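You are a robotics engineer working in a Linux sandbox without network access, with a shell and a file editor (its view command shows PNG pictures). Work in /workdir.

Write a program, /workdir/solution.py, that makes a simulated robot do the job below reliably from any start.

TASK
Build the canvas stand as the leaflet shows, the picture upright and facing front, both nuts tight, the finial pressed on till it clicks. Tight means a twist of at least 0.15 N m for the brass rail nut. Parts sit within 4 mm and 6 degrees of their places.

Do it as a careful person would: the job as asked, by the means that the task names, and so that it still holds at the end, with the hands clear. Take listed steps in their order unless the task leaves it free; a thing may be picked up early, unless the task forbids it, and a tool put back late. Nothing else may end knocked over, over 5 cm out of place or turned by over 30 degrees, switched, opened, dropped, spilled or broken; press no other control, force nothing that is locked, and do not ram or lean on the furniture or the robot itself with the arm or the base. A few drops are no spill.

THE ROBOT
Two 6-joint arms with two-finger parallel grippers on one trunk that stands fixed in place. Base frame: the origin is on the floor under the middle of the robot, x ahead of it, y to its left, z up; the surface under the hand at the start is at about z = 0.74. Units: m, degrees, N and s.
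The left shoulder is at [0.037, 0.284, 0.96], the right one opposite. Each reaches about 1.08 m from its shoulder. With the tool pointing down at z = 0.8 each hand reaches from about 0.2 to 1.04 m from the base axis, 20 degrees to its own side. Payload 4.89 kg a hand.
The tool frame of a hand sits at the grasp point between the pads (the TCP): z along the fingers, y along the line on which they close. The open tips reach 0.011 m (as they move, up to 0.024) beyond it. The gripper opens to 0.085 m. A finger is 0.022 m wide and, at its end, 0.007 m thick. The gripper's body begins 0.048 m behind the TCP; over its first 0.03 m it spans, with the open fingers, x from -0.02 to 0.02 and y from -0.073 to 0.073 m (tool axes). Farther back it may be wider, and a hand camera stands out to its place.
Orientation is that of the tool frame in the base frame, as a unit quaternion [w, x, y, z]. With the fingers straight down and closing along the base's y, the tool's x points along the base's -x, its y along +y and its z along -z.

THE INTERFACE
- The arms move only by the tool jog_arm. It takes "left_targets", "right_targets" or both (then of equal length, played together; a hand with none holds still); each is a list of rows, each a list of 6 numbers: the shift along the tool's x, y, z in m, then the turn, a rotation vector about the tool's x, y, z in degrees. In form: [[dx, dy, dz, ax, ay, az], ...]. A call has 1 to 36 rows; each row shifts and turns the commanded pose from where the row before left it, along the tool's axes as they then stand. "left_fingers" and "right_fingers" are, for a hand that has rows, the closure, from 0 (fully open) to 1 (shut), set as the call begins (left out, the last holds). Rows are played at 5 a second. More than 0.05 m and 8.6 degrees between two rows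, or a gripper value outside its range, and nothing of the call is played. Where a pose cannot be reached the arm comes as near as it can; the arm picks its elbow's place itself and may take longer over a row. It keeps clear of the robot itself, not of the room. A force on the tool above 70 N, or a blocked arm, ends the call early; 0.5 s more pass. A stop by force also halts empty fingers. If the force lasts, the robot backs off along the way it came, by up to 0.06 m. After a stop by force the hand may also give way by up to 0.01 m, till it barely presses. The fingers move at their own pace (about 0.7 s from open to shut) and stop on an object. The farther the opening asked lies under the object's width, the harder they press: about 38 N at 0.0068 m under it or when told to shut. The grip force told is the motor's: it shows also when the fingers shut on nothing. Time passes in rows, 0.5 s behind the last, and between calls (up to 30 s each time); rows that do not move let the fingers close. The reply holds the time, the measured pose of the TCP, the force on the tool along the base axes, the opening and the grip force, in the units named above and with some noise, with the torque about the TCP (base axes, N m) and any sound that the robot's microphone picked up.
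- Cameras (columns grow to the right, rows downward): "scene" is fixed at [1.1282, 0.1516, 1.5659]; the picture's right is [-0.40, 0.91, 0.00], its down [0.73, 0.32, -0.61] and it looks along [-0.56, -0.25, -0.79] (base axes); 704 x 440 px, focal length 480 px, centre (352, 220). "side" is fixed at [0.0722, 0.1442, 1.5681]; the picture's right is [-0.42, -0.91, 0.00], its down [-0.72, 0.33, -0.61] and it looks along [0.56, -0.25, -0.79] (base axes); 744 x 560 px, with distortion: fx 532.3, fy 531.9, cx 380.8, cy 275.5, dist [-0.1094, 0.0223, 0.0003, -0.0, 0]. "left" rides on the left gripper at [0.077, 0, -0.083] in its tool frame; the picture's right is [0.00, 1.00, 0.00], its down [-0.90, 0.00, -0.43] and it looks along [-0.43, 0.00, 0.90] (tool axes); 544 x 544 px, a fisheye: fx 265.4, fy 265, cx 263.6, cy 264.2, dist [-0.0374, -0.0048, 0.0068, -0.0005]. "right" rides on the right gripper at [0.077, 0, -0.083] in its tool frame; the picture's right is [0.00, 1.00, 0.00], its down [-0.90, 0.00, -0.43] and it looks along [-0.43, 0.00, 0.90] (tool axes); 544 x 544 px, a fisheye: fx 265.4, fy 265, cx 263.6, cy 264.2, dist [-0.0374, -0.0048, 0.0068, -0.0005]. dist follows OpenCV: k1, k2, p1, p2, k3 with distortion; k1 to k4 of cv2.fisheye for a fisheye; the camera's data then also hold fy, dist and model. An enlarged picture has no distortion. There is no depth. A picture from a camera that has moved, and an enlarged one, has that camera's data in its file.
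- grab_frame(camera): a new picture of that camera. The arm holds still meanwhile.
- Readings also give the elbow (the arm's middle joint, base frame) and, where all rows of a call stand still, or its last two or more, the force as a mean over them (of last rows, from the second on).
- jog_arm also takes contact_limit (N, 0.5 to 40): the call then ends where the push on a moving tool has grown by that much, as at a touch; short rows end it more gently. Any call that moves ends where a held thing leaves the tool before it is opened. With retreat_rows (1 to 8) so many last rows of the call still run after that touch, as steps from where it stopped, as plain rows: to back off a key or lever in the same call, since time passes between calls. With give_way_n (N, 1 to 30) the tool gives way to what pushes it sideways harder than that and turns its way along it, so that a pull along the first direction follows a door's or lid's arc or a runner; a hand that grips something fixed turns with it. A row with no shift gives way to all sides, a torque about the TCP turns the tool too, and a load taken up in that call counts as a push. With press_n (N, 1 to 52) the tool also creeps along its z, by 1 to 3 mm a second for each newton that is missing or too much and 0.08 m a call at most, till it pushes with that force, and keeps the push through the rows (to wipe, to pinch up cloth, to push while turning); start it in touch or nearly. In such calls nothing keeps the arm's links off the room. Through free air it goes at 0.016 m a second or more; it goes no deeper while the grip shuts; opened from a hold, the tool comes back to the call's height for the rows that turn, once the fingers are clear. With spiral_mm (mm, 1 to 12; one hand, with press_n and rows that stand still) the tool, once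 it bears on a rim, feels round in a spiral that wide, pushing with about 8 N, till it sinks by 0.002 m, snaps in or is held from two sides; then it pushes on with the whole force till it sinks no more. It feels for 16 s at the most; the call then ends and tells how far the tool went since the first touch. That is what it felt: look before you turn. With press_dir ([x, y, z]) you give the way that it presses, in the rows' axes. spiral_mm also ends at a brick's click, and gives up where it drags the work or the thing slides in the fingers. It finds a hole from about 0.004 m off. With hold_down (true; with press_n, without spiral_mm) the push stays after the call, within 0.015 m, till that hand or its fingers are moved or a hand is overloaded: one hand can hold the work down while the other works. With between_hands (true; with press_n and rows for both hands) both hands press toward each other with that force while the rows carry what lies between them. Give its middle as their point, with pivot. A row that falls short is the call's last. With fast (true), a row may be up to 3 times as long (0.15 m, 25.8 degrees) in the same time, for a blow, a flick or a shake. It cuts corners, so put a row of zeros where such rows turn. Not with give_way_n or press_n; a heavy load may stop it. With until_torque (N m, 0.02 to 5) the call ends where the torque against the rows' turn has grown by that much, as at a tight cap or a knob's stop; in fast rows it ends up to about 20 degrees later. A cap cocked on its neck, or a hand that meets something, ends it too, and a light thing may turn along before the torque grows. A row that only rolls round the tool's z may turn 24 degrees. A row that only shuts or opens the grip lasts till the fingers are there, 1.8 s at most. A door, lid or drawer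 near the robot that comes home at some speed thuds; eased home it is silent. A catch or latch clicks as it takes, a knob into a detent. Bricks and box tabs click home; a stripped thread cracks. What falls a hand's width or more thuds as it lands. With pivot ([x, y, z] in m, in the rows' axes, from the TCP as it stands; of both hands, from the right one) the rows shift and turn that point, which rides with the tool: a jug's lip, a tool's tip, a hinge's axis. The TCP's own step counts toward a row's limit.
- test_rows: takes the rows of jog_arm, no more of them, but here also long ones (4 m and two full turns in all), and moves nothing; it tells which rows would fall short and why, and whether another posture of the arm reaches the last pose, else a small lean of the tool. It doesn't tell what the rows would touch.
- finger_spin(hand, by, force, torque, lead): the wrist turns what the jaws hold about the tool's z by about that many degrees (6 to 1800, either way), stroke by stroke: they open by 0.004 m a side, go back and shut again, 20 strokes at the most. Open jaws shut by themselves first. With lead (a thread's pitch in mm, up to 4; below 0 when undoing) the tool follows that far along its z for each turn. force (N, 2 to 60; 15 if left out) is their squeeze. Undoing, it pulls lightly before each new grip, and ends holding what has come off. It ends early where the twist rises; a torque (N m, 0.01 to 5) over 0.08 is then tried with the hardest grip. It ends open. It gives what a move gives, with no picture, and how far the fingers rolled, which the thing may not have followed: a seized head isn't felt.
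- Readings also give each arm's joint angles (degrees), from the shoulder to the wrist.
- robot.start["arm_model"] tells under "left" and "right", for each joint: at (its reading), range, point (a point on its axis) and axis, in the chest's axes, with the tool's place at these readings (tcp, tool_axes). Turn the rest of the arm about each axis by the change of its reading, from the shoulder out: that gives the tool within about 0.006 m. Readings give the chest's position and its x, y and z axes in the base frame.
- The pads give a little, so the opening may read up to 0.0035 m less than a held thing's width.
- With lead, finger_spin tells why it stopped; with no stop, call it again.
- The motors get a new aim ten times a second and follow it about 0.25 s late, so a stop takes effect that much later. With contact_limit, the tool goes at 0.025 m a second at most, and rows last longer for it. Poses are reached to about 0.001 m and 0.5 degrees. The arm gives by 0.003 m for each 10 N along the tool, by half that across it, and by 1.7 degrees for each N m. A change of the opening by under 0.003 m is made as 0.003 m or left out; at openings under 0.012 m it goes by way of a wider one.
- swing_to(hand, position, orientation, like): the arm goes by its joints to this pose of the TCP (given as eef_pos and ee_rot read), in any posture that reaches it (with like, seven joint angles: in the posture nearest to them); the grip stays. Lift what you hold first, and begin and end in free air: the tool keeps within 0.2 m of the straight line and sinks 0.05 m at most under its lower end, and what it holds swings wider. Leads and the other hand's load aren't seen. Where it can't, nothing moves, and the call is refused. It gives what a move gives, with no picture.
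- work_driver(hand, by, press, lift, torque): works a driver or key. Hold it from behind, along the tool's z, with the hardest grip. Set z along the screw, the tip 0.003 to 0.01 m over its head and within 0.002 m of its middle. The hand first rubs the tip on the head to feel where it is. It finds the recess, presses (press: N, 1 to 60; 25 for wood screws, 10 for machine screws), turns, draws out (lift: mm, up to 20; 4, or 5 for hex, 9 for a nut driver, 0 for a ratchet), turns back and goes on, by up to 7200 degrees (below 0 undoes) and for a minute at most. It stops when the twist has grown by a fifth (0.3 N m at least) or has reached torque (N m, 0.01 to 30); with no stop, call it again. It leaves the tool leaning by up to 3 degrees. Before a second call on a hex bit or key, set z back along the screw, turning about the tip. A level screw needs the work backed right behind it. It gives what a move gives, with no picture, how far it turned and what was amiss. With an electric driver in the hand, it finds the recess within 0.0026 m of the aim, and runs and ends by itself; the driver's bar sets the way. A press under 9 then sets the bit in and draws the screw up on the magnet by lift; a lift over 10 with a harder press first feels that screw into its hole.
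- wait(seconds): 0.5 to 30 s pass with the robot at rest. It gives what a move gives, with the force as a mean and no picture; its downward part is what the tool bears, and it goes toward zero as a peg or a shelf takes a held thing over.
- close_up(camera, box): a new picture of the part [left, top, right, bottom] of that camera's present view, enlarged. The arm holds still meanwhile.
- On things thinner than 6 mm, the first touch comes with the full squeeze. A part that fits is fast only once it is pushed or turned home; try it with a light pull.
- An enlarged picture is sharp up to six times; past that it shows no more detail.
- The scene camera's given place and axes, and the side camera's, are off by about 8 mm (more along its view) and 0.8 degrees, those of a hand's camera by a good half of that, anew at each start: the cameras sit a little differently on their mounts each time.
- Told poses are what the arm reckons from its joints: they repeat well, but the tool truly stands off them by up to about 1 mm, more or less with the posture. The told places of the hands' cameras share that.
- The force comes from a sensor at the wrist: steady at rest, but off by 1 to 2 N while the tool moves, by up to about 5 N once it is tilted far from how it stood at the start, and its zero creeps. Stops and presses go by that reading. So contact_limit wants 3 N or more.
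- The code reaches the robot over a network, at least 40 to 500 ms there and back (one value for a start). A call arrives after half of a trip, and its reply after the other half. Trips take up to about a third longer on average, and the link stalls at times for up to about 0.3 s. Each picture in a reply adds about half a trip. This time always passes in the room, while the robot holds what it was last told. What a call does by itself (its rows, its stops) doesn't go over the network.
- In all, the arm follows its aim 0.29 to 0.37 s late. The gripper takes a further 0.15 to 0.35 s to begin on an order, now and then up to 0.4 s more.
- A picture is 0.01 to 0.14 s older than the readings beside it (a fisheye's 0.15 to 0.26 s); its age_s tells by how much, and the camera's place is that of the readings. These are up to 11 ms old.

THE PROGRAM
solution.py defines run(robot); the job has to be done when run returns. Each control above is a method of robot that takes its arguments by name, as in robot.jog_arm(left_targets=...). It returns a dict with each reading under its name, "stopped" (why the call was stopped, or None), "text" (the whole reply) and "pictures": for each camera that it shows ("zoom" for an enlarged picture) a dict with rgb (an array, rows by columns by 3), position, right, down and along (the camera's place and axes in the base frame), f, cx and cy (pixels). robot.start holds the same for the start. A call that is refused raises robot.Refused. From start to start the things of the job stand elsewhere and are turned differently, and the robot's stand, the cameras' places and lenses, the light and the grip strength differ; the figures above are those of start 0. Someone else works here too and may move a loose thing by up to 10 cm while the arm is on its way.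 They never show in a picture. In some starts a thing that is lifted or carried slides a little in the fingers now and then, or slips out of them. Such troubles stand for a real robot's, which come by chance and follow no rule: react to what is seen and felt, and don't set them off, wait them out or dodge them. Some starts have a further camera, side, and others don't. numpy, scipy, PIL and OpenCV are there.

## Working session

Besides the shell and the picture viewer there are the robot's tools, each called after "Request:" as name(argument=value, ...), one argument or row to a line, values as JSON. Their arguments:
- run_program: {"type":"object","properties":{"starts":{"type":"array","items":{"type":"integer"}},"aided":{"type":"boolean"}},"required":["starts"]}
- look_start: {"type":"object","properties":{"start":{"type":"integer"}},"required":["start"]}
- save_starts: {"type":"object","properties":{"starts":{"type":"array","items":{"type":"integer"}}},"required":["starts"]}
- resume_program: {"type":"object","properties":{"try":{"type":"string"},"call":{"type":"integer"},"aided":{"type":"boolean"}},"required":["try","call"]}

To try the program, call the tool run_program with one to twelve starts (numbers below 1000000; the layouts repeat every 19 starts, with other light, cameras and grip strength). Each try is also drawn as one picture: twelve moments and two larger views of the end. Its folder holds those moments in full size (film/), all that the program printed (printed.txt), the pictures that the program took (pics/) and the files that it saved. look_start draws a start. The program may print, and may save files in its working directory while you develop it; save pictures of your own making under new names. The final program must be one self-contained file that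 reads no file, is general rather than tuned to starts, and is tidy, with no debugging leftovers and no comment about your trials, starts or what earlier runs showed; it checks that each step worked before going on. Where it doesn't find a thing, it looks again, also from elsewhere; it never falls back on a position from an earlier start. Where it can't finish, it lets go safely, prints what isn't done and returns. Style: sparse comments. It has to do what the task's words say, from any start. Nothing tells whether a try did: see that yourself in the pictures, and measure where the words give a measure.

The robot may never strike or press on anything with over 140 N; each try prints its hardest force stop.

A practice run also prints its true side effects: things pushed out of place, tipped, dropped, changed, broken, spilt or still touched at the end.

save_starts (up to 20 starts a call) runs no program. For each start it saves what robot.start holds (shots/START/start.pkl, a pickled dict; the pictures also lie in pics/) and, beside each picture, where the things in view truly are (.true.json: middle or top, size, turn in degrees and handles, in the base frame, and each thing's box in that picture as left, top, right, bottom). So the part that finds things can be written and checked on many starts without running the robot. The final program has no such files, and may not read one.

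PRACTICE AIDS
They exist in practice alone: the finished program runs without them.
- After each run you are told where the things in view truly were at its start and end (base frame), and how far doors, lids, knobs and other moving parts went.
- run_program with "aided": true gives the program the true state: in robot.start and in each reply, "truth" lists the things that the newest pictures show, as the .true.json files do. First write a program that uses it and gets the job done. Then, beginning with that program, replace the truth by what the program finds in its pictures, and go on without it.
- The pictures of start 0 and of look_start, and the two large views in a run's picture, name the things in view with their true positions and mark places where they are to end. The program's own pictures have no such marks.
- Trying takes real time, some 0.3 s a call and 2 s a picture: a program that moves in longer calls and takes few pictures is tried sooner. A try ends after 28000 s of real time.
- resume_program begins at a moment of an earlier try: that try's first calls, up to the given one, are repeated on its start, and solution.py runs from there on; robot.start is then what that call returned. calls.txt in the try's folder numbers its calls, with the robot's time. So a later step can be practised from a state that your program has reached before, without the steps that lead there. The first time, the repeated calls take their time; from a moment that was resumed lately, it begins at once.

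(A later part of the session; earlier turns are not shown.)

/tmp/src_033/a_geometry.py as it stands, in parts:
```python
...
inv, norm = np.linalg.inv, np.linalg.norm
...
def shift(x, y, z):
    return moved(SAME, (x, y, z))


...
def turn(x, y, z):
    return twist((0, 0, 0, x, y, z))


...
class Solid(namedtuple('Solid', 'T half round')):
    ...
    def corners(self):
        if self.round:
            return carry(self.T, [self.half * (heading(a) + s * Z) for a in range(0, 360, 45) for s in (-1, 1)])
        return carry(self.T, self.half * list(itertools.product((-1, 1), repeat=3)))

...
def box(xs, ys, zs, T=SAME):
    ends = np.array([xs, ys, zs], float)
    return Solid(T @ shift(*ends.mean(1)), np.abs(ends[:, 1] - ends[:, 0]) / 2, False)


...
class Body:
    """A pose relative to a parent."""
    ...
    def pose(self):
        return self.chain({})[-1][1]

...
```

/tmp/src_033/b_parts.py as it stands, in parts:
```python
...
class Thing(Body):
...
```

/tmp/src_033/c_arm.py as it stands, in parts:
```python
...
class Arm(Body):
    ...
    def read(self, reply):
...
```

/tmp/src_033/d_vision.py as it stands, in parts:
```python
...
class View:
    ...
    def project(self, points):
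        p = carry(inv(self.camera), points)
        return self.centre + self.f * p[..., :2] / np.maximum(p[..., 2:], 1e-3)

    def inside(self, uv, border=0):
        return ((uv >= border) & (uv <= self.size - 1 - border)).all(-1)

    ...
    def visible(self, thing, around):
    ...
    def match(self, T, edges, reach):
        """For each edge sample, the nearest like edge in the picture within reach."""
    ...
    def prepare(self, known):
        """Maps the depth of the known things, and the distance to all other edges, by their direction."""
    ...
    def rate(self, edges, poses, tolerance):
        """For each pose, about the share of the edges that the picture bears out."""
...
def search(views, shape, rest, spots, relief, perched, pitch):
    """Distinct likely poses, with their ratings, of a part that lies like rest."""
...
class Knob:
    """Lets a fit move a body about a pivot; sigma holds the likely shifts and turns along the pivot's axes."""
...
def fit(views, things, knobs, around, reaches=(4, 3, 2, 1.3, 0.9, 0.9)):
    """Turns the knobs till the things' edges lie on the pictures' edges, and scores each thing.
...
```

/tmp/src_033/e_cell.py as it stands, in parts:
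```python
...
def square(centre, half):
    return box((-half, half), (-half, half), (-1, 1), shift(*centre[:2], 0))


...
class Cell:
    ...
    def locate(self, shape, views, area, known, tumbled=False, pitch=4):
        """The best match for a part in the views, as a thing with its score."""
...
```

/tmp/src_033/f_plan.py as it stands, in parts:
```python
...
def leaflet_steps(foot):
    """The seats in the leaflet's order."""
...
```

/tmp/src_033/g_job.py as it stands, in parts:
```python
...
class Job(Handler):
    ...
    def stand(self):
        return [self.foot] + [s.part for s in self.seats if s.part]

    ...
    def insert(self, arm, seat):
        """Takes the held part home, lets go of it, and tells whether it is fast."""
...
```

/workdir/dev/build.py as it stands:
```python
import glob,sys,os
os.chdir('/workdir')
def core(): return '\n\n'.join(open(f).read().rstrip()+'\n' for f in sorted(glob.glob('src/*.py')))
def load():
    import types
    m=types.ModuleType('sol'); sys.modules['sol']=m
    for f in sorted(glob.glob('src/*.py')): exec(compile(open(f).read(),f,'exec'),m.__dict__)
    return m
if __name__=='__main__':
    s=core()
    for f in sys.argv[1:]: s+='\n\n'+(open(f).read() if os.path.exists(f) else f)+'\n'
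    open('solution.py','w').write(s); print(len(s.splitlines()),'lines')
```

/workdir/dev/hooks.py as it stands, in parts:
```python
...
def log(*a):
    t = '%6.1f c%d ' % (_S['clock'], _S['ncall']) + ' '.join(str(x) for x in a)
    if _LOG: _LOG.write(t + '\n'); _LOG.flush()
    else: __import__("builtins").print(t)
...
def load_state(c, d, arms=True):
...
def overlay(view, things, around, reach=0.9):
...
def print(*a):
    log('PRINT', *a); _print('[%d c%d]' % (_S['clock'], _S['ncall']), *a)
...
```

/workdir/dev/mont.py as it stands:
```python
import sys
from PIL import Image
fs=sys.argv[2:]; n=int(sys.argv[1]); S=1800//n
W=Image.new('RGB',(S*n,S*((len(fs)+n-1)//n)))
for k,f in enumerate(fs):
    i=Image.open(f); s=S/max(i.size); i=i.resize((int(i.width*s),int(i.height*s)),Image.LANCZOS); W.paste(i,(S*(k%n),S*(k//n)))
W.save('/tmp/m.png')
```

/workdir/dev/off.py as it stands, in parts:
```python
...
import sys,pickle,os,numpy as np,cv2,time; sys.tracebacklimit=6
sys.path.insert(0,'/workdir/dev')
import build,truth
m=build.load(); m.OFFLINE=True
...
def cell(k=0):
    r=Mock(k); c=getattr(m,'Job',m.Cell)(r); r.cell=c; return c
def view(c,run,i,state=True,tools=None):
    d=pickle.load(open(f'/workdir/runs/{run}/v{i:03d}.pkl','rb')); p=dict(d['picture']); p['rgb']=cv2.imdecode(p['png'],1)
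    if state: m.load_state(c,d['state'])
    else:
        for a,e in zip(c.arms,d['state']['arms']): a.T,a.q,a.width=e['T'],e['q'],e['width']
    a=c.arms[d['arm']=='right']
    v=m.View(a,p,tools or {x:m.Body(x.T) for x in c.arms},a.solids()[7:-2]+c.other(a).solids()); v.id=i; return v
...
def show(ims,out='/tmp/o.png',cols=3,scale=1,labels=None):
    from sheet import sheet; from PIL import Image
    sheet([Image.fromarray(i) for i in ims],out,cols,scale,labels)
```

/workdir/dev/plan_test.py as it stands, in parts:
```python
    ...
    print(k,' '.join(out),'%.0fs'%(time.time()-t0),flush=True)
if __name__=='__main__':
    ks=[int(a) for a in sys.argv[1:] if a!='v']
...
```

```bash
cd /workdir && cat > /tmp/fp.py <<'E'
import sys,json; sys.path.insert(0,'/workdir/dev')
from off import *
from PIL import Image
c=cell(0); S=m.SHAPES
def put(n,x,y,yaw):
    s=S[n]; T=m.shift(x,y,0)@m.turn(0,0,yaw)
    T=T@m.shift(0,0,s.corners[:,1].max())@m.turn(-90,0,0)@m.shift(*-s.middle) if n in('upright','mast') else T@s.rests[0]
    t=m.Thing(s,T,c.table); c.things.append(t); return t
c.things=[]; c.foot=put('foot',532,-165,175); c.leaflet=put('leaflet',551,-382,179)
for a in (('mast',798,-183,178),('canvas',255,-322,107),('clamp',220,-119,-84),('pot',237,-30,0),('finial',432,-33,0)): put(*a)
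c.seats=m.leaflet_steps(c.foot)
for s in c.seats[:7]:
    t=m.Thing(s.shape,m.inv(c.foot.pose)@s.pose@s.sag,c.foot); s.part=t; t.seat=s; c.things.append(t)
c.mat=m.box((-360,360),(-160,160),(-1,1),m.shift(560,-125,0)@m.turn(0,0,180)); c.slack=np.array([.5,.5,.5,.06,.06,.06])
a=c.arms[1]
def V(n):
    p=json.load(open(f'runs/033_start1049/pics/{n}_zoom.json')); p['rgb']=np.array(Image.open(f'runs/033_start1049/pics/{n}_zoom.png').convert('RGB'))
    v=m.View(a,p,{x:m.Body(x.T) for x in c.arms},[]); v.id=n; return v
vs={n:V(n) for n in (397,398,401,404,350,360)}
for n,v in vs.items():
    k=m.Knob(v.tools[a],[6,6,6,.8,.8,.8])
    m.fit([v],c.stand()+[t for t in c.things if t.shape.name in('finial','clamp','pot')],[k],c.things,(10,8,6,4,3,2,1.3,1)); v.told=v.tools[a].T
if __name__=='__main__':
    ims=[]
    for ns in ((397,398),(397,398,401)):
        views=[vs[n] for n in ns]
        t,s=c.locate(S['nut'],views,m.square(np.array([410,-150,740]),140) if len(ns)==2 else m.square(t.middle,24),c.things,True)
        ims+=[m.overlay(v,[t],c.things) for v in views[1:]]
    show(ims)
E
python3 /tmp/fp.py 2>&1 | tail -22 | cut -c1-250
```

```text
   0.0 c6 fit 1 views [398] foot(0.75 1.00 106) upright(0.00 1.00 0) upright(0.00 1.00 0) peg(0.00 1.00 0) peg(0.00 1.00 0) ledge(0.53 1.00 16) rail(0.00 1.00 0) nut(0.00 1.00 0) clamp(0.91 1.00 123) pot(0.88 1.00 81) finial(0.71 1.00 32) 0.1s
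   0.0 c6        tool[-1.95,-3.10,+2.97,-0.44,+0.15,+0.28]
   0.0 c6 fit 2 views [401] foot(0.75 1.00 33) upright(0.00 1.00 0) upright(0.00 1.00 0) peg(0.00 1.00 0) peg(0.00 1.00 0) ledge(0.00 1.00 0) rail(0.00 1.00 0) nut(0.00 1.00 0) clamp(0.00 1.00 0) pot(0.00 1.00 0) finial(0.00 1.00 0) 0.0s
   0.0 c6        tool[+1.40,-3.31,-0.22,+0.40,+0.29,+0.25]
   0.0 c6 fit 3 views [404] foot(0.73 1.00 135) upright(0.76 1.00 32) upright(0.28 1.00 15) peg(0.00 1.00 0) peg(0.00 1.00 0) ledge(0.84 1.00 158) rail(0.84 1.00 127) nut(0.81 1.00 51) clamp(0.85 1.00 79) pot(0.65 1.00 68) finial(0.80 1.00 32) 0.1s
   0.0 c6        tool[-3.80,-6.02,-3.57,-0.47,+1.21,-0.06]
   0.0 c6 fit 4 views [350] foot(0.00 0.00 0) upright(0.00 0.00 0) upright(0.00 0.00 0) peg(0.00 0.00 0) peg(0.00 0.00 0) ledge(0.00 0.00 0) rail(0.00 0.00 0) nut(0.00 0.00 0) clamp(0.00 0.00 0) pot(0.00 0.00 0) finial(0.00 0.00 0) 0.0s
   0.0 c6        tool[+0.00,-0.00,+0.00,+0.00,+0.00,-0.00]
   0.0 c6 fit 5 views [360] foot(0.74 1.00 96) upright(0.00 1.00 0) upright(0.00 1.00 0) peg(0.00 1.00 0) peg(0.00 1.00 0) ledge(0.72 1.00 26) rail(0.00 1.00 0) nut(0.00 1.00 0) clamp(0.85 1.00 67) pot(0.00 1.00 0) finial(0.71 1.00 30) 0.1s
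   0.0 c6        tool[-1.61,-0.23,+2.98,+0.32,-0.01,+0.22]
   0.0 c6 refit 6 views [397, 398] nut(0.48 0.03 43) by [ 0. -0.  0. -0.  0. -0.] 0.3s
   0.0 c6 refit 7 views [397, 398] nut(0.39 0.01 35) by [ 0.  0. -0. -0.  0.  0.] 0.3s
   0.0 c6 refit 8 views [397, 398] nut(0.60 0.00 50) by [ 0.2  0.2 -0.1 -0.1 -0.2  0. ] 0.3s
   0.0 c6 refit 9 views [397, 398] nut(0.56 0.00 50) by [ 0.1 -0.1  1.5 10.3 -4.7 -0. ] 0.3s
   0.0 c6 refit 10 views [397, 398] nut(0.44 0.00 38) by [ 0.  0.  0. -0.  0.  0.] 0.3s
   0.0 c6 refit 11 views [397, 398] nut(0.48 0.00 41) by [0. 0. 0. 0. 0. 0.] 0.3s
   0.0 c6 refit 12 views [397, 398] nut(0.39 0.05 62) by [ 0. -0.  0. -0.  0.  0.] 0.3s
   0.0 c6 locate nut [397, 398] (0.60 0.00 50) [ 419.8 -169.5  757.1] [-0.45, -0.39, 0.8] [ 0.8 -0.4  0.5] 7.1s
   0.0 c6 refit 13 views [397, 398, 401] nut(0.42 0.01 44) by [ 0.  0.  0.  0.  0. -0.] 0.3s
   0.0 c6 refit 14 views [397, 398, 401] nut(0.55 0.02 44) by [-1.6  4.4  0.8  0.1  0.2  0. ] 0.3s
   0.0 c6 refit 15 views [397, 398, 401] nut(0.58 0.17 48) by [-3.1  0.4 -1.3  5.6 -1.5  0. ] 0.4s
   0.0 c6 locate nut [397, 398, 401] (0.58 0.17 48) [ 423.1 -180.8  754.7] [-0.42, -0.39, 0.82] [ 0.8  0.4 -0.4] 4.0s
```

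View /tmp/o.png

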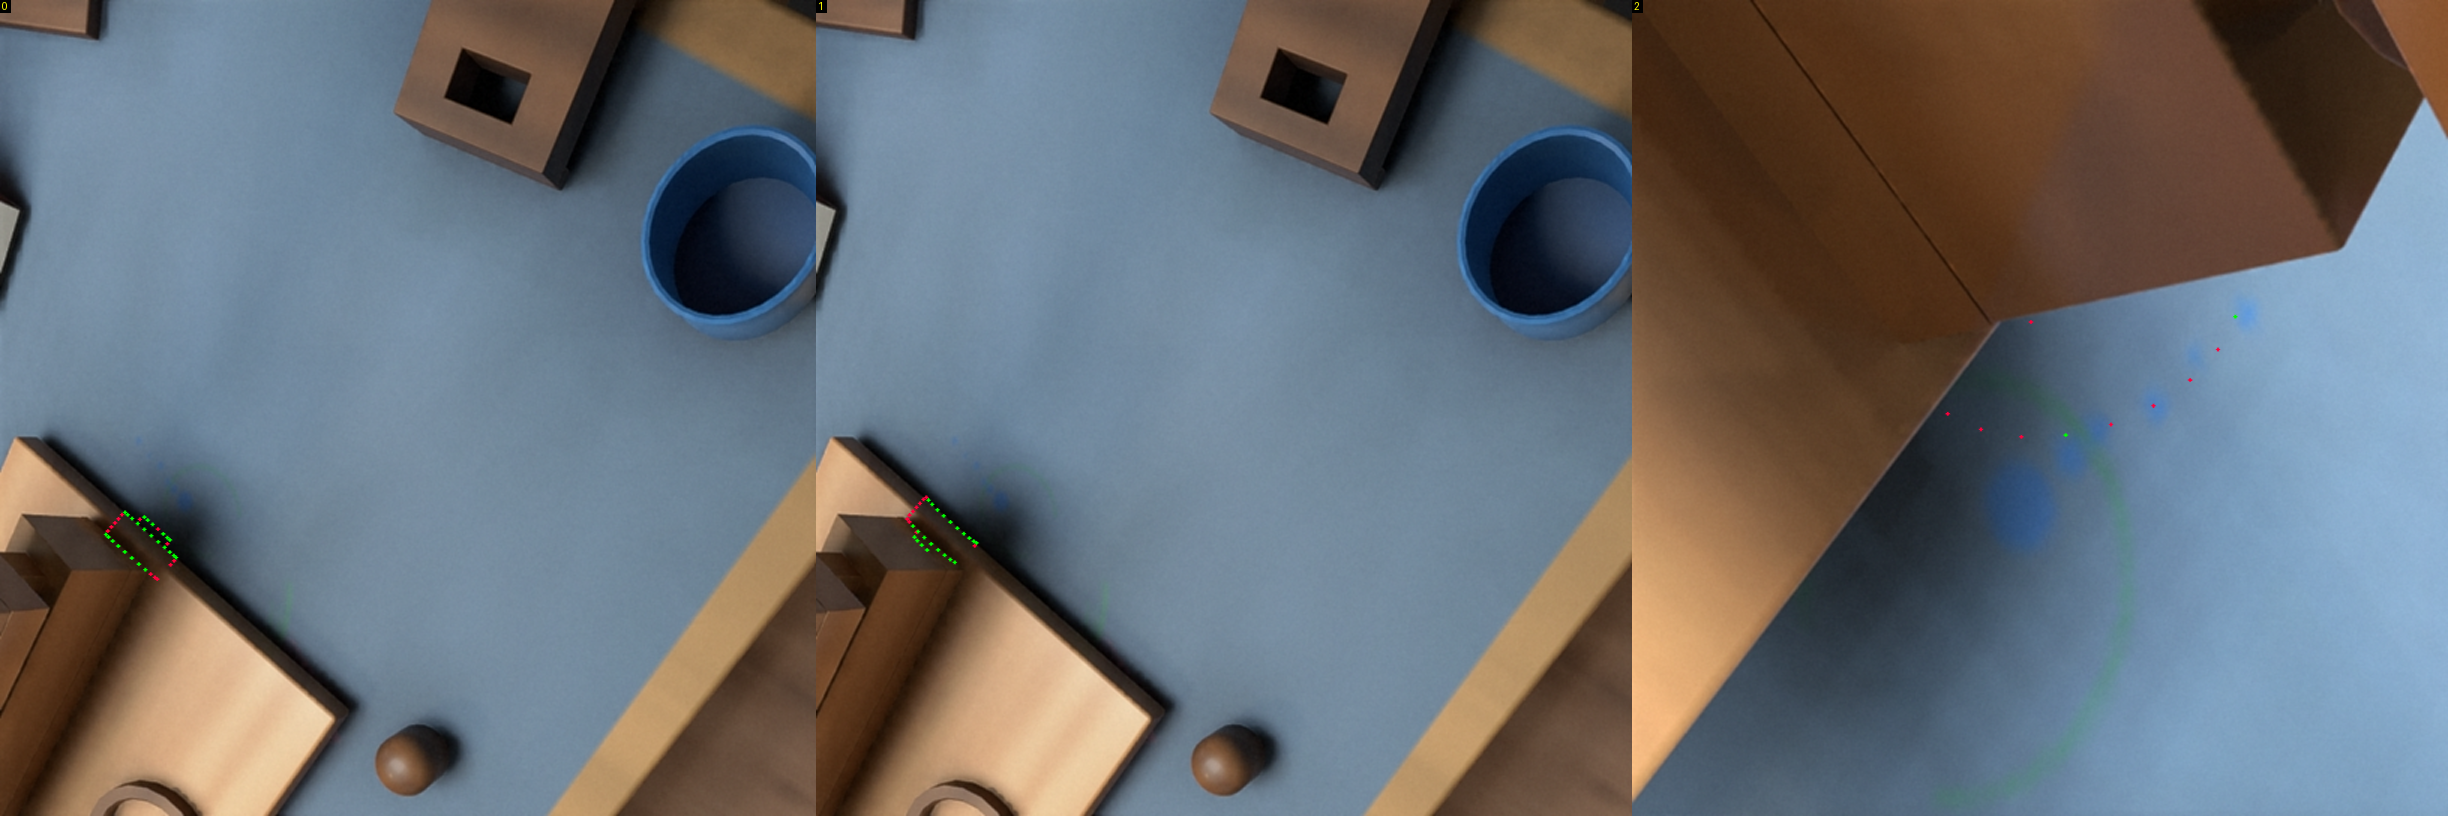

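```bash
cd /workdir && cat > /tmp/fp2.py <<'E'
import sys,re,glob; sys.path.insert(0,'/workdir/dev')
from off import *
m.log=lambda *a:None
c=cell(0)
for run in sys.argv[1:]:
    run=run.split('/')[1]
    try: L=open(f'runs/{run}/log.txt').read().split('\n')
    except: continue
    nv=-1; marked=False
    for i,l in enumerate(L):
        k=re.search(r' view (\d+) ',l)
        if k: nv=int(k[1])
        marked|='MARK' in l
        k=re.search(r'locate (\w+) \[([\d, ]+)\] \(([\d.-]+) ([\d.-]+) (\d+)\) \[([^\]]+)\]',l)
        if not k or k[1] in('foot','leaflet','stand') or not marked: continue
        sh,w,n=float(k[3]),float(k[4]),int(k[5])
        if not(sh>.56 and w>.38 and n>20): continue
        ids=[int(x) for x in k[2].split(',')]; mid=np.array(k[6].split(),float)
        if not os.path.exists(f'runs/{run}/v{nv+1:03d}.pkl'): continue
        vs=[view(c,run,j) for j in ids]
        d=pickle.load(open(f'runs/{run}/v{nv+1:03d}.pkl','rb')); m.load_state(c,d['state'])
        ts=[t for t in c.things if t.shape.name==k[1] and m.norm(t.middle-mid)<.2]
        if not ts: continue
        t=ts[0]; known=[x for x in c.things if x is not t]
        near=[v for v in vs if v.inside(v.project(t.middle),-t.shape.radius/2)]
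        out=[]
        for v in near:
            v.prepare(known); e=v.visible(t,known)
            g=v.match(t.pose,e,1.5).good.mean() if len(e)>2 else 0
            out.append('%.2f/%.2f/%d'%(v.rate(t.shape.edges,t.pose[None],4)[0],g,len(e)))
        print(run,k[1],ids,(sh,w,n),t.up.round(1),out,flush=True)
E
(timeout 500 python3 /tmp/fp2.py runs/031_* runs/028_* runs/026_* > /tmp/a.txt 2>&1 &  timeout 500 python3 /tmp/fp2.py runs/030_* runs/029_* runs/027_* runs/025_* > /tmp/b.txt 2>&1; wait); cat /tmp/a.txt /tmp/b.txt | tail -90 | cut -c1-190
cat > /tmp/fp3.py <<'E'
import sys; sys.path.insert(0,'/tmp')
from fp import *
for ns in ((397,398),(397,398,401)):
    views=[vs[n] for n in ns]
    t,s=c.locate(S['nut'],views,m.square(np.array([410,-150,740]),140) if len(ns)==2 else m.square(t.middle,24),c.things,True)
    print('FALSE',[round(float(v.rate(t.shape.edges,t.pose[None],4)[0]),2) for v in views])
E
python3 /tmp/fp3.py 2>&1 | grep FALSE | tail
```

```text
031_start1043 peg [72, 73, 74] (0.71, 0.6, 98) [ 1. -0.  0.] ['0.72/0.64/53', '0.54/0.21/53', '0.67/0.72/25']
031_start1043 peg [77, 78] (0.65, 0.52, 69) [ 1. -0.  0.] ['0.74/0.69/54', '0.66/0.64/44']
031_start1043 peg [77, 78, 79] (0.75, 0.66, 119) [ 1. -0.  0.] ['0.71/0.57/54', '0.78/0.73/44', '0.90/0.92/53']
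031_start1043 peg [82, 83] (0.72, 0.65, 75) [ 1. -0.  0.] ['0.75/0.72/54', '0.77/0.81/42']
031_start1043 peg [82, 83, 84] (0.8, 0.69, 117) [0.9 0.5 0. ] ['0.74/0.63/52', '0.70/0.53/40', '0.83/0.64/47']
031_start1043 peg [87, 88] (0.69, 0.68, 71) [ 1. -0.  0.] ['0.73/0.58/53', '0.75/0.79/42']
031_start1043 peg [87, 88, 89] (0.73, 0.7, 115) [ 1. -0.  0.] ['0.71/0.40/53', '0.77/0.69/42', '0.84/0.30/54']
031_start1043 peg [92, 93] (0.73, 0.67, 75) [ 1. -0.  0.] ['0.80/0.74/53', '0.81/0.71/42']
031_start1043 peg [92, 93, 94] (0.79, 0.72, 120) [ 1. -0.  0.] ['0.79/0.66/53', '0.74/0.36/42', '0.86/0.73/48']
031_start1043 peg [97, 98] (0.75, 0.69, 77) [ 1. -0.  0.] ['0.73/0.72/53', '0.87/0.90/42']
031_start1043 peg [97, 98, 99] (0.82, 0.74, 119) [ 1. -0.  0.] ['0.71/0.70/53', '0.84/0.90/42', '0.88/0.72/43']
031_start1043 peg [102, 103] (0.69, 0.6, 77) [ 1. -0.  0.] ['0.80/0.77/53', '0.74/0.68/50']
031_start1043 peg [102, 103, 104] (0.75, 0.7, 118) [ 1. -0.  0.] ['0.80/0.75/53', '0.73/0.54/50', '0.92/0.85/46']
031_start1043 peg [107, 108] (0.7, 0.63, 80) [ 1. -0.  0.] ['0.79/0.75/53', '0.72/0.70/53']
031_start1043 peg [107, 108, 109] (0.76, 0.68, 127) [ 1. -0.  0.] ['0.76/0.60/53', '0.70/0.57/53', '0.83/0.61/54']
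031_start1044 ledge [73, 74] (0.87, 0.8, 475) [0. 0. 1.] ['0.65/0.89/269', '0.68/0.89/270']
031_start1044 ledge [73, 74, 75] (0.91, 0.87, 768) [0. 0. 1.] ['0.62/0.84/269', '0.64/0.89/270', '0.78/0.70/297']
031_start1044 nut [110, 111] (0.87, 0.9, 96) [ 0. -0.  1.] ['0.83/0.89/56', '0.70/1.00/46']
031_start1044 nut [110, 111, 112] (0.92, 0.92, 152) [ 0. -0.  1.] ['0.75/0.79/56', '0.68/1.00/46', '0.79/0.54/56']
031_start1044 nut [118, 119] (0.9, 0.94, 102) [ 0. -0.  1.] ['0.83/0.93/55', '0.74/0.98/50']
031_start1044 nut [118, 119, 120] (0.93, 0.95, 158) [ 0. -0.  1.] ['0.85/0.95/55', '0.72/0.96/50', '0.85/0.95/56']
031_start1044 clamp [179, 180] (0.91, 0.85, 343) [-0.  0.  1.] ['0.55/0.93/188', '0.60/0.93/181']
031_start1044 clamp [179, 180, 181] (0.93, 0.88, 527) [-0.  0.  1.] ['0.54/0.93/188', '0.59/0.94/181', '0.60/0.95/188']
031_start1045 upright [19, 20] (0.89, 0.78, 175) [-0.  1.  0.] ['0.67/0.95/94', '0.66/0.88/95']
031_start1045 upright [19, 20, 21] (0.87, 0.73, 306) [-0.  1.  0.] ['0.72/0.81/111', '0.67/0.89/95', '0.87/0.57/137']
030_start1026 peg [50, 51] (0.66, 0.56, 60) [ 1. -0. -0.] ['0.81/0.71/41', '0.79/0.69/42']
030_start1026 peg [50, 51, 52] (0.75, 0.67, 109) [ 1. -0. -0.] ['0.79/0.76/41', '0.77/0.69/42', '0.88/0.74/54']
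030_start1026 ledge [85, 86] (0.94, 0.9, 493) [0. 0. 1.] ['0.67/0.94/269', '0.59/0.98/248']
030_start1026 ledge [85, 86, 87] (0.95, 0.91, 778) [0. 0. 1.] ['0.67/0.95/268', '0.60/0.97/248', '0.79/0.71/296']
030_start1027 upright [22, 23] (0.94, 0.92, 179) [ 0.  1. -0.] ['0.64/0.96/95', '0.64/0.98/86']
030_start1027 upright [22, 23, 24] (0.93, 0.9, 278) [ 0.  1. -0.] ['0.68/0.98/95', '0.56/0.62/87', '0.66/0.29/108']
030_start1031 upright [34, 35] (0.8, 0.81, 186) [-0.  1. -0.] ['0.75/0.73/129', '0.67/0.98/93']
030_start1031 upright [34, 35, 36] (0.87, 0.84, 317) [-0.  1. -0.] ['0.76/0.73/129', '0.66/0.96/93', '0.91/0.73/132']
030_start1034 upright [31, 32] (0.94, 0.93, 218) [-0.  1.  0.] ['0.90/0.97/128', '0.72/1.00/95']
030_start1034 upright [31, 32, 33] (0.95, 0.92, 344) [-0.  1.  0.] ['0.87/0.94/128', '0.69/0.82/95', '0.89/0.81/133']
030_start1035 upright [30, 31] (0.91, 0.89, 179) [-0.  1. -0.] ['0.64/0.89/94', '0.69/0.94/95']
030_start1035 upright [30, 31, 32] (0.87, 0.85, 291) [-0.  1. -0.] ['0.63/0.86/94', '0.68/0.95/95', '0.90/0.82/137']
030_start1035 peg [50, 51] (0.63, 0.55, 66) [ 1. -0.  0.] ['0.74/0.60/53', '0.72/0.68/44']
030_start1035 peg [50, 51, 52] (0.7, 0.63, 103) [ 1. -0.  0.] ['0.74/0.55/53', '0.74/0.68/44', '0.90/0.86/42']
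027_start1008 finial [223, 224] (0.79, 0.7, 73) [ 1. -0. -0.] ['0.89/0.94/52', '0.90/0.91/32']
027_start1008 finial [223, 224, 225] (0.8, 0.74, 115) [ 1. -0. -0.] ['0.88/0.85/52', '0.89/0.94/32', '0.87/0.71/51']
027_start1009 nut [100, 101] (0.92, 0.98, 99) [-0.  0.  1.] ['0.89/0.96/54', '0.71/1.00/46']
027_start1009 nut [100, 101, 102] (0.95, 0.98, 155) [-0.  0.  1.] ['0.90/0.98/54', '0.66/0.85/46', '0.83/0.68/56']
027_start1009 mast [125, 126] (0.9, 0.8, 158) [-0.  1. -0.] ['0.61/0.93/83', '0.61/0.89/85']
027_start1009 mast [125, 126, 127] (0.92, 0.85, 270) [-0.  1. -0.] ['0.60/0.93/83', '0.63/0.95/85', '0.85/0.93/117']
027_start1010 peg [45, 46] (0.64, 0.59, 64) [ 1. -0.  0.] ['0.73/0.40/50', '0.81/0.45/42']
027_start1010 peg [45, 46, 47] (0.76, 0.69, 116) [ 1. -0.  0.] ['0.69/0.48/50', '0.88/0.88/42', '0.89/0.94/53']
027_start1010 mast [126, 127] (0.91, 0.85, 142) [ 1.  0. -0.] ['0.57/0.99/73', '0.56/0.95/75']
027_start1010 mast [126, 127, 128] (0.91, 0.83, 226) [ 1.  0. -0.] ['0.57/0.96/73', '0.56/0.95/75', '0.79/0.93/94']
027_start1011 pot [167, 168] (0.94, 0.96, 226) [-0.  0.  1.] ['0.91/0.98/124', '0.93/0.98/108']
027_start1011 pot [167, 168, 169] (0.94, 0.95, 342) [-0.  0.  1.] ['0.85/0.65/124', '0.88/0.93/108', '0.88/0.52/120']
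027_start1013 rail [87, 88] (0.93, 0.9, 314) [-0.  0.  1.] ['0.79/0.95/164', '0.80/0.97/164']
027_start1013 rail [87, 88, 89] (0.95, 0.91, 491) [ 0. -0.  1.] ['0.79/0.95/164', '0.78/0.97/164', '0.87/0.96/179']
027_start1013 rail [92, 93] (0.91, 0.86, 289) [ 0. -0.  1.] ['0.84/0.88/185', '0.62/1.00/126']
027_start1013 rail [92, 93, 94] (0.93, 0.89, 427) [-0.  0.  1.] ['0.84/0.88/185', '0.62/1.00/126', '0.67/0.79/126']
027_start1021 upright [32, 33] (0.9, 0.77, 216) [0. 1. 0.] ['0.84/0.88/137', '0.69/0.98/95']
027_start1021 upright [32, 33, 34] (0.88, 0.79, 316) [0. 1. 0.] ['0.85/0.88/137', '0.67/0.98/95', '0.90/0.83/121']
027_start1021 mast [131, 132] (0.87, 0.62, 163) [ 1.  0. -0.] ['0.76/0.90/105', '0.56/0.92/75']
027_start1021 mast [131, 132, 133] (0.86, 0.63, 242) [ 1.  0. -0.] ['0.76/0.90/105', '0.55/0.92/75', '0.77/0.85/93']
027_start1024 peg [44, 45] (0.7, 0.59, 72) [ 1. -0.  0.] ['0.75/0.64/53', '0.85/0.71/42']
027_start1024 peg [44, 45, 46] (0.75, 0.65, 114) [ 1. -0.  0.] ['0.72/0.58/53', '0.85/0.81/42', '0.88/0.78/50']
027_start1024 peg [64, 65] (0.67, 0.64, 70) [ 1. -0.  0.] ['0.81/0.52/54', '0.82/0.62/42']
027_start1024 peg [64, 65, 66] (0.79, 0.73, 115) [ 1. -0.  0.] ['0.82/0.72/54', '0.81/0.62/42', '0.91/0.88/42']
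027_start1024 mast [133, 134] (0.91, 0.84, 188) [-0.  1.  0.] ['0.85/0.90/114', '0.64/0.98/85']
027_start1024 mast [133, 134, 135] (0.91, 0.85, 288) [-0.  1.  0.] ['0.86/0.91/114', '0.63/0.98/85', '0.88/0.85/109']
027_start1024 clamp [167, 168] (0.92, 0.82, 302) [0. 0. 1.] ['0.58/0.92/189', '0.43/1.00/130']
027_start1024 clamp [167, 168, 169] (0.95, 0.87, 519) [0. 0. 1.] ['0.58/0.92/189', '0.43/1.00/130', '0.68/0.62/221']
025_start154 upright [31, 32] (0.86, 0.67, 236) [0. 1. 0.] ['0.75/0.83/139', '0.82/0.90/126']
025_start154 upright [31, 32, 33] (0.92, 0.79, 364) [0. 1. 0.] ['0.69/0.71/139', '0.87/0.94/126', '0.86/0.89/127']
025_start154 ledge [78, 79] (0.96, 0.94, 483) [0. 0. 1.] ['0.77/0.93/269', '0.70/1.00/224']
025_start154 ledge [78, 79, 80] (0.97, 0.95, 768) [0. 0. 1.] ['0.73/0.88/269', '0.68/1.00/224', '0.81/0.79/290']
025_start157 pot [174, 175] (0.88, 0.88, 211) [-0. -0.  1.] ['0.88/0.85/124', '0.91/0.94/108']
025_start157 pot [174, 175, 176] (0.92, 0.91, 321) [-0. -0.  1.] ['0.86/0.83/124', '0.90/0.94/108', '0.85/0.60/109']
025_start160 upright [36, 37] (0.81, 0.75, 187) [-0.  1.  0.] ['0.81/0.80/127', '0.67/0.87/95']
025_start160 upright [36, 37, 38] (0.87, 0.76, 302) [-0.  1.  0.] ['0.81/0.85/127', '0.70/1.00/95', '0.80/0.83/116']
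025_start161 peg [61, 62] (0.63, 0.49, 72) [ 1.  0. -0.] ['0.76/0.70/53', '0.78/0.66/53']
025_start161 peg [61, 62, 63] (0.73, 0.58, 120) [ 1.  0. -0.] ['0.75/0.66/53', '0.76/0.66/53', '0.91/0.86/51']
025_start161 peg [69, 70] (0.83, 0.86, 76) [ 1. -0. -0.] ['0.90/0.93/42', '0.85/0.86/42']
025_start161 peg [72, 73, 74, 75] (0.82, 0.74, 75) [ 1. -0.  0.] ['0.80/0.86/42', '0.85/0.86/42']
025_start161 peg [72, 73, 74, 75, 76] (0.85, 0.76, 114) [ 1. -0.  0.] ['0.80/0.88/42', '0.83/0.88/42', '0.92/0.95/42']
025_start162 rail [96, 97] (0.91, 0.79, 261) [0. 0. 1.] ['0.71/0.87/154', '0.61/1.00/126']
025_start162 rail [96, 97, 98] (0.94, 0.85, 410) [0. 0. 1.] ['0.72/0.88/154', '0.60/1.00/126', '0.77/1.00/149']
025_start163 peg [64, 65] (0.82, 0.74, 75) [1. 0. 0.] ['0.85/0.88/42', '0.85/0.90/42']
025_start163 peg [64, 65, 66] (0.85, 0.76, 112) [1. 0. 0.] ['0.86/0.79/42', '0.86/0.90/42', '0.88/0.78/40']
025_start167 pot [156, 157] (0.82, 0.79, 199) [-0.  0.  1.] ['0.86/0.86/118', '0.89/0.87/118']
025_start167 pot [156, 157, 158] (0.88, 0.83, 328) [-0.  0.  1.] ['0.84/0.77/118', '0.85/0.80/118', '0.89/0.54/128']
025_start170 peg [63, 64] (0.67, 0.64, 68) [1. 0. 0.] ['0.70/0.61/51', '0.85/0.88/42']
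025_start170 peg [63, 64, 65] (0.76, 0.71, 117) [1. 0. 0.] ['0.70/0.57/51', '0.87/0.79/42', '0.89/0.92/52']
025_start170 peg [67, 68] (0.77, 0.75, 88) [ 1.  0. -0.] ['0.83/0.85/53', '0.83/0.81/53']
025_start170 peg [67, 68, 69] (0.81, 0.78, 128) [ 1.  0. -0.] ['0.80/0.70/53', '0.82/0.75/53', '0.81/0.34/44']
FALSE [0.38, 0.38]
FALSE [0.33, 0.34, 0.26]
```

```bash
cd /workdir && cat > /tmp/sl.py <<'E'
import re,glob,collections
seen=set(); n=0; cnt=collections.Counter(); withslip=0; canv=0
for f in sorted(glob.glob('runs/0[12-3]*/log.txt')):
    L=open(f).read().split('\n'); run=f.split('/')[1]
    if not any('MARK 0' in l for l in L): continue
    n+=1; part=None; ev=[]; canv+=any('plan canvas' in l for l in L)
    for i,l in enumerate(L):
        k=re.search(r' (plan|regrip) (\w+)',l)
        if k and '!!' not in l: part=k[2]
        if 'PRINT Setback: the part left' in l:
            j=max(x for x in range(i) if 'jog_arm' in L[x])
            z=re.search(r'-> \[([^\]]+)\]',L[j])[1].split()[2]
            ev.append((part,z)); cnt[part]+=1
    withslip+=bool(ev)
    if ev: print(run,ev,'built' if any('is built' in l for l in L) else 'NOT')
print(n,withslip,canv,cnt)
E
python3 /tmp/sl.py | tail -60 | cut -c1-200
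```

```text
021_start100 [('peg', '865.6'), ('peg', '789.4'), ('mast', '824.3')] built
021_start96 [('nut', '822.4')] NOT
021_start99 [('ledge', '1029.4')] built
022_start104 [('peg', '777.1')] built
022_start107 [('nut', '873.')] NOT
022_start108 [('nut', '995.1'), ('nut', '972.8')] NOT
022_start115 [('upright', '824.6')] NOT
022_start120 [('peg', '813.4'), ('rail', '825.2')] built
022_start129 [('peg', '839.9'), ('mast', '823.2')] built
023_start105 [('peg', '821.7')] NOT
023_start114 [('ledge', '1031.5'), ('rail', '1035.9'), ('nut', '822.9'), ('nut', '1063.2')] built
023_start116 [('upright', '813.9'), ('peg', '857.4'), ('ledge', '1007.8')] NOT
023_start117 [('upright', '823.2'), ('ledge', '1037.5')] built
023_start118 [('peg', '813.7'), ('peg', '820.5'), ('ledge', '1025.4'), ('nut', '822.2')] built
023_start119 [('ledge', '1035.4')] built
023_start121 [('peg', '778.'), ('peg', '822.1'), ('ledge', '836.')] built
023_start122 [('upright', '1002.1'), ('peg', '821.4'), ('ledge', '1055.'), ('ledge', '1055.7')] NOT
023_start123 [('rail', '1017.2')] NOT
023_start124 [('ledge', '835.2')] NOT
023_start125 [('peg', '780.6'), ('nut', '1026.6')] NOT
024_start136 [('peg', '821.9'), ('rail', '823.4'), ('pot', '816.5')] built
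024_start140 [('mast', '813.')] built
025_start154 [('upright', '819.2'), ('ledge', '1054.5')] built
025_start157 [('pot', '853.4')] built
025_start161 [('peg', '817.'), ('peg', '826.9')] built
025_start163 [('peg', '820.3')] built
025_start170 [('peg', '821.1')] built
027_start1009 [('ledge', '1035.7'), ('nut', '841.2'), ('mast', '822.3')] built
027_start1010 [('peg', '798.3'), ('mast', '840.4')] built
027_start1011 [('pot', '862.')] built
027_start1021 [('mast', '991.5')] built
027_start1024 [('peg', '817.3'), ('peg', '797.5'), ('mast', '820.4')] built
030_start1026 [('peg', '801.1'), ('ledge', '1011.7')] built
030_start1029 [('peg', '816.6')] NOT
030_start1035 [('upright', '817.3'), ('peg', '810.9')] built
031_start1029 [('canvas', '1039.1')] NOT
031_start1037 [('ledge', '892.9')] built
031_start1043 [('upright', '820.4'), ('peg', '830.5')] built
031_start1044 [('nut', '989.9'), ('nut', '795.6'), ('clamp', '822.8')] built
031_start1045 [('upright', '820.8')] built
031_start1046 [('ledge', '925.1')] built
90 41 70 Counter({'peg': 25, 'ledge': 15, 'nut': 11, 'upright': 8, 'mast': 7, 'rail': 4, 'pot': 3, 'canvas': 1, 'clamp': 1})
```

View /workdir/runs/033_start1053/film.png

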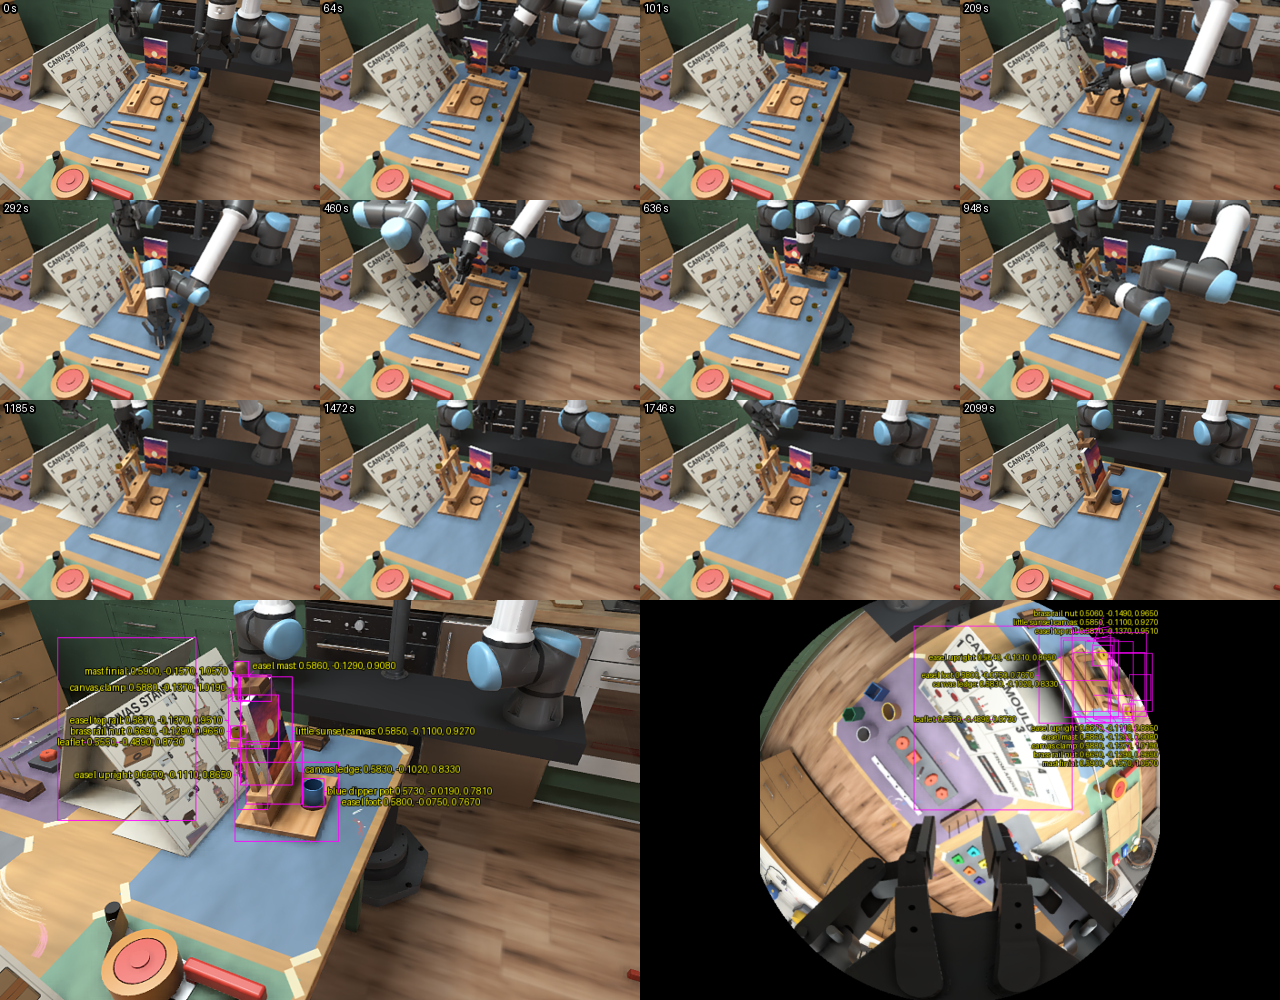

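```bash
cd /workdir && awk '{d=$2-p; if(d>14)print $0, d; p=$2}' runs/033_start1053/calls.txt | tail -40; grep -c close_up runs/033_start1053/calls.txt; ls runs/033_start1053/pics/*.png | wc -l; python3 dev/mont.py 8 $(ls runs/033_start1053/pics/*.png | tail -72 | head -40) | tail -1
```

```text
39 155.8 s jog_arm 34.6
175 478.0 s jog_arm 17.5
335 947.5 s finger_spin 65.9
338 1015.4 s finger_spin 64.7
341 1056.8 s finger_spin 38.2
369 1184.7 s finger_spin 64
370 1250.2 s finger_spin 65.5
373 1294.3 s finger_spin 40.8
473 1596.5 s jog_arm 26.9
481 1645.3 s jog_arm 29.8
506 1746.2 s jog_arm 20
242
246
```

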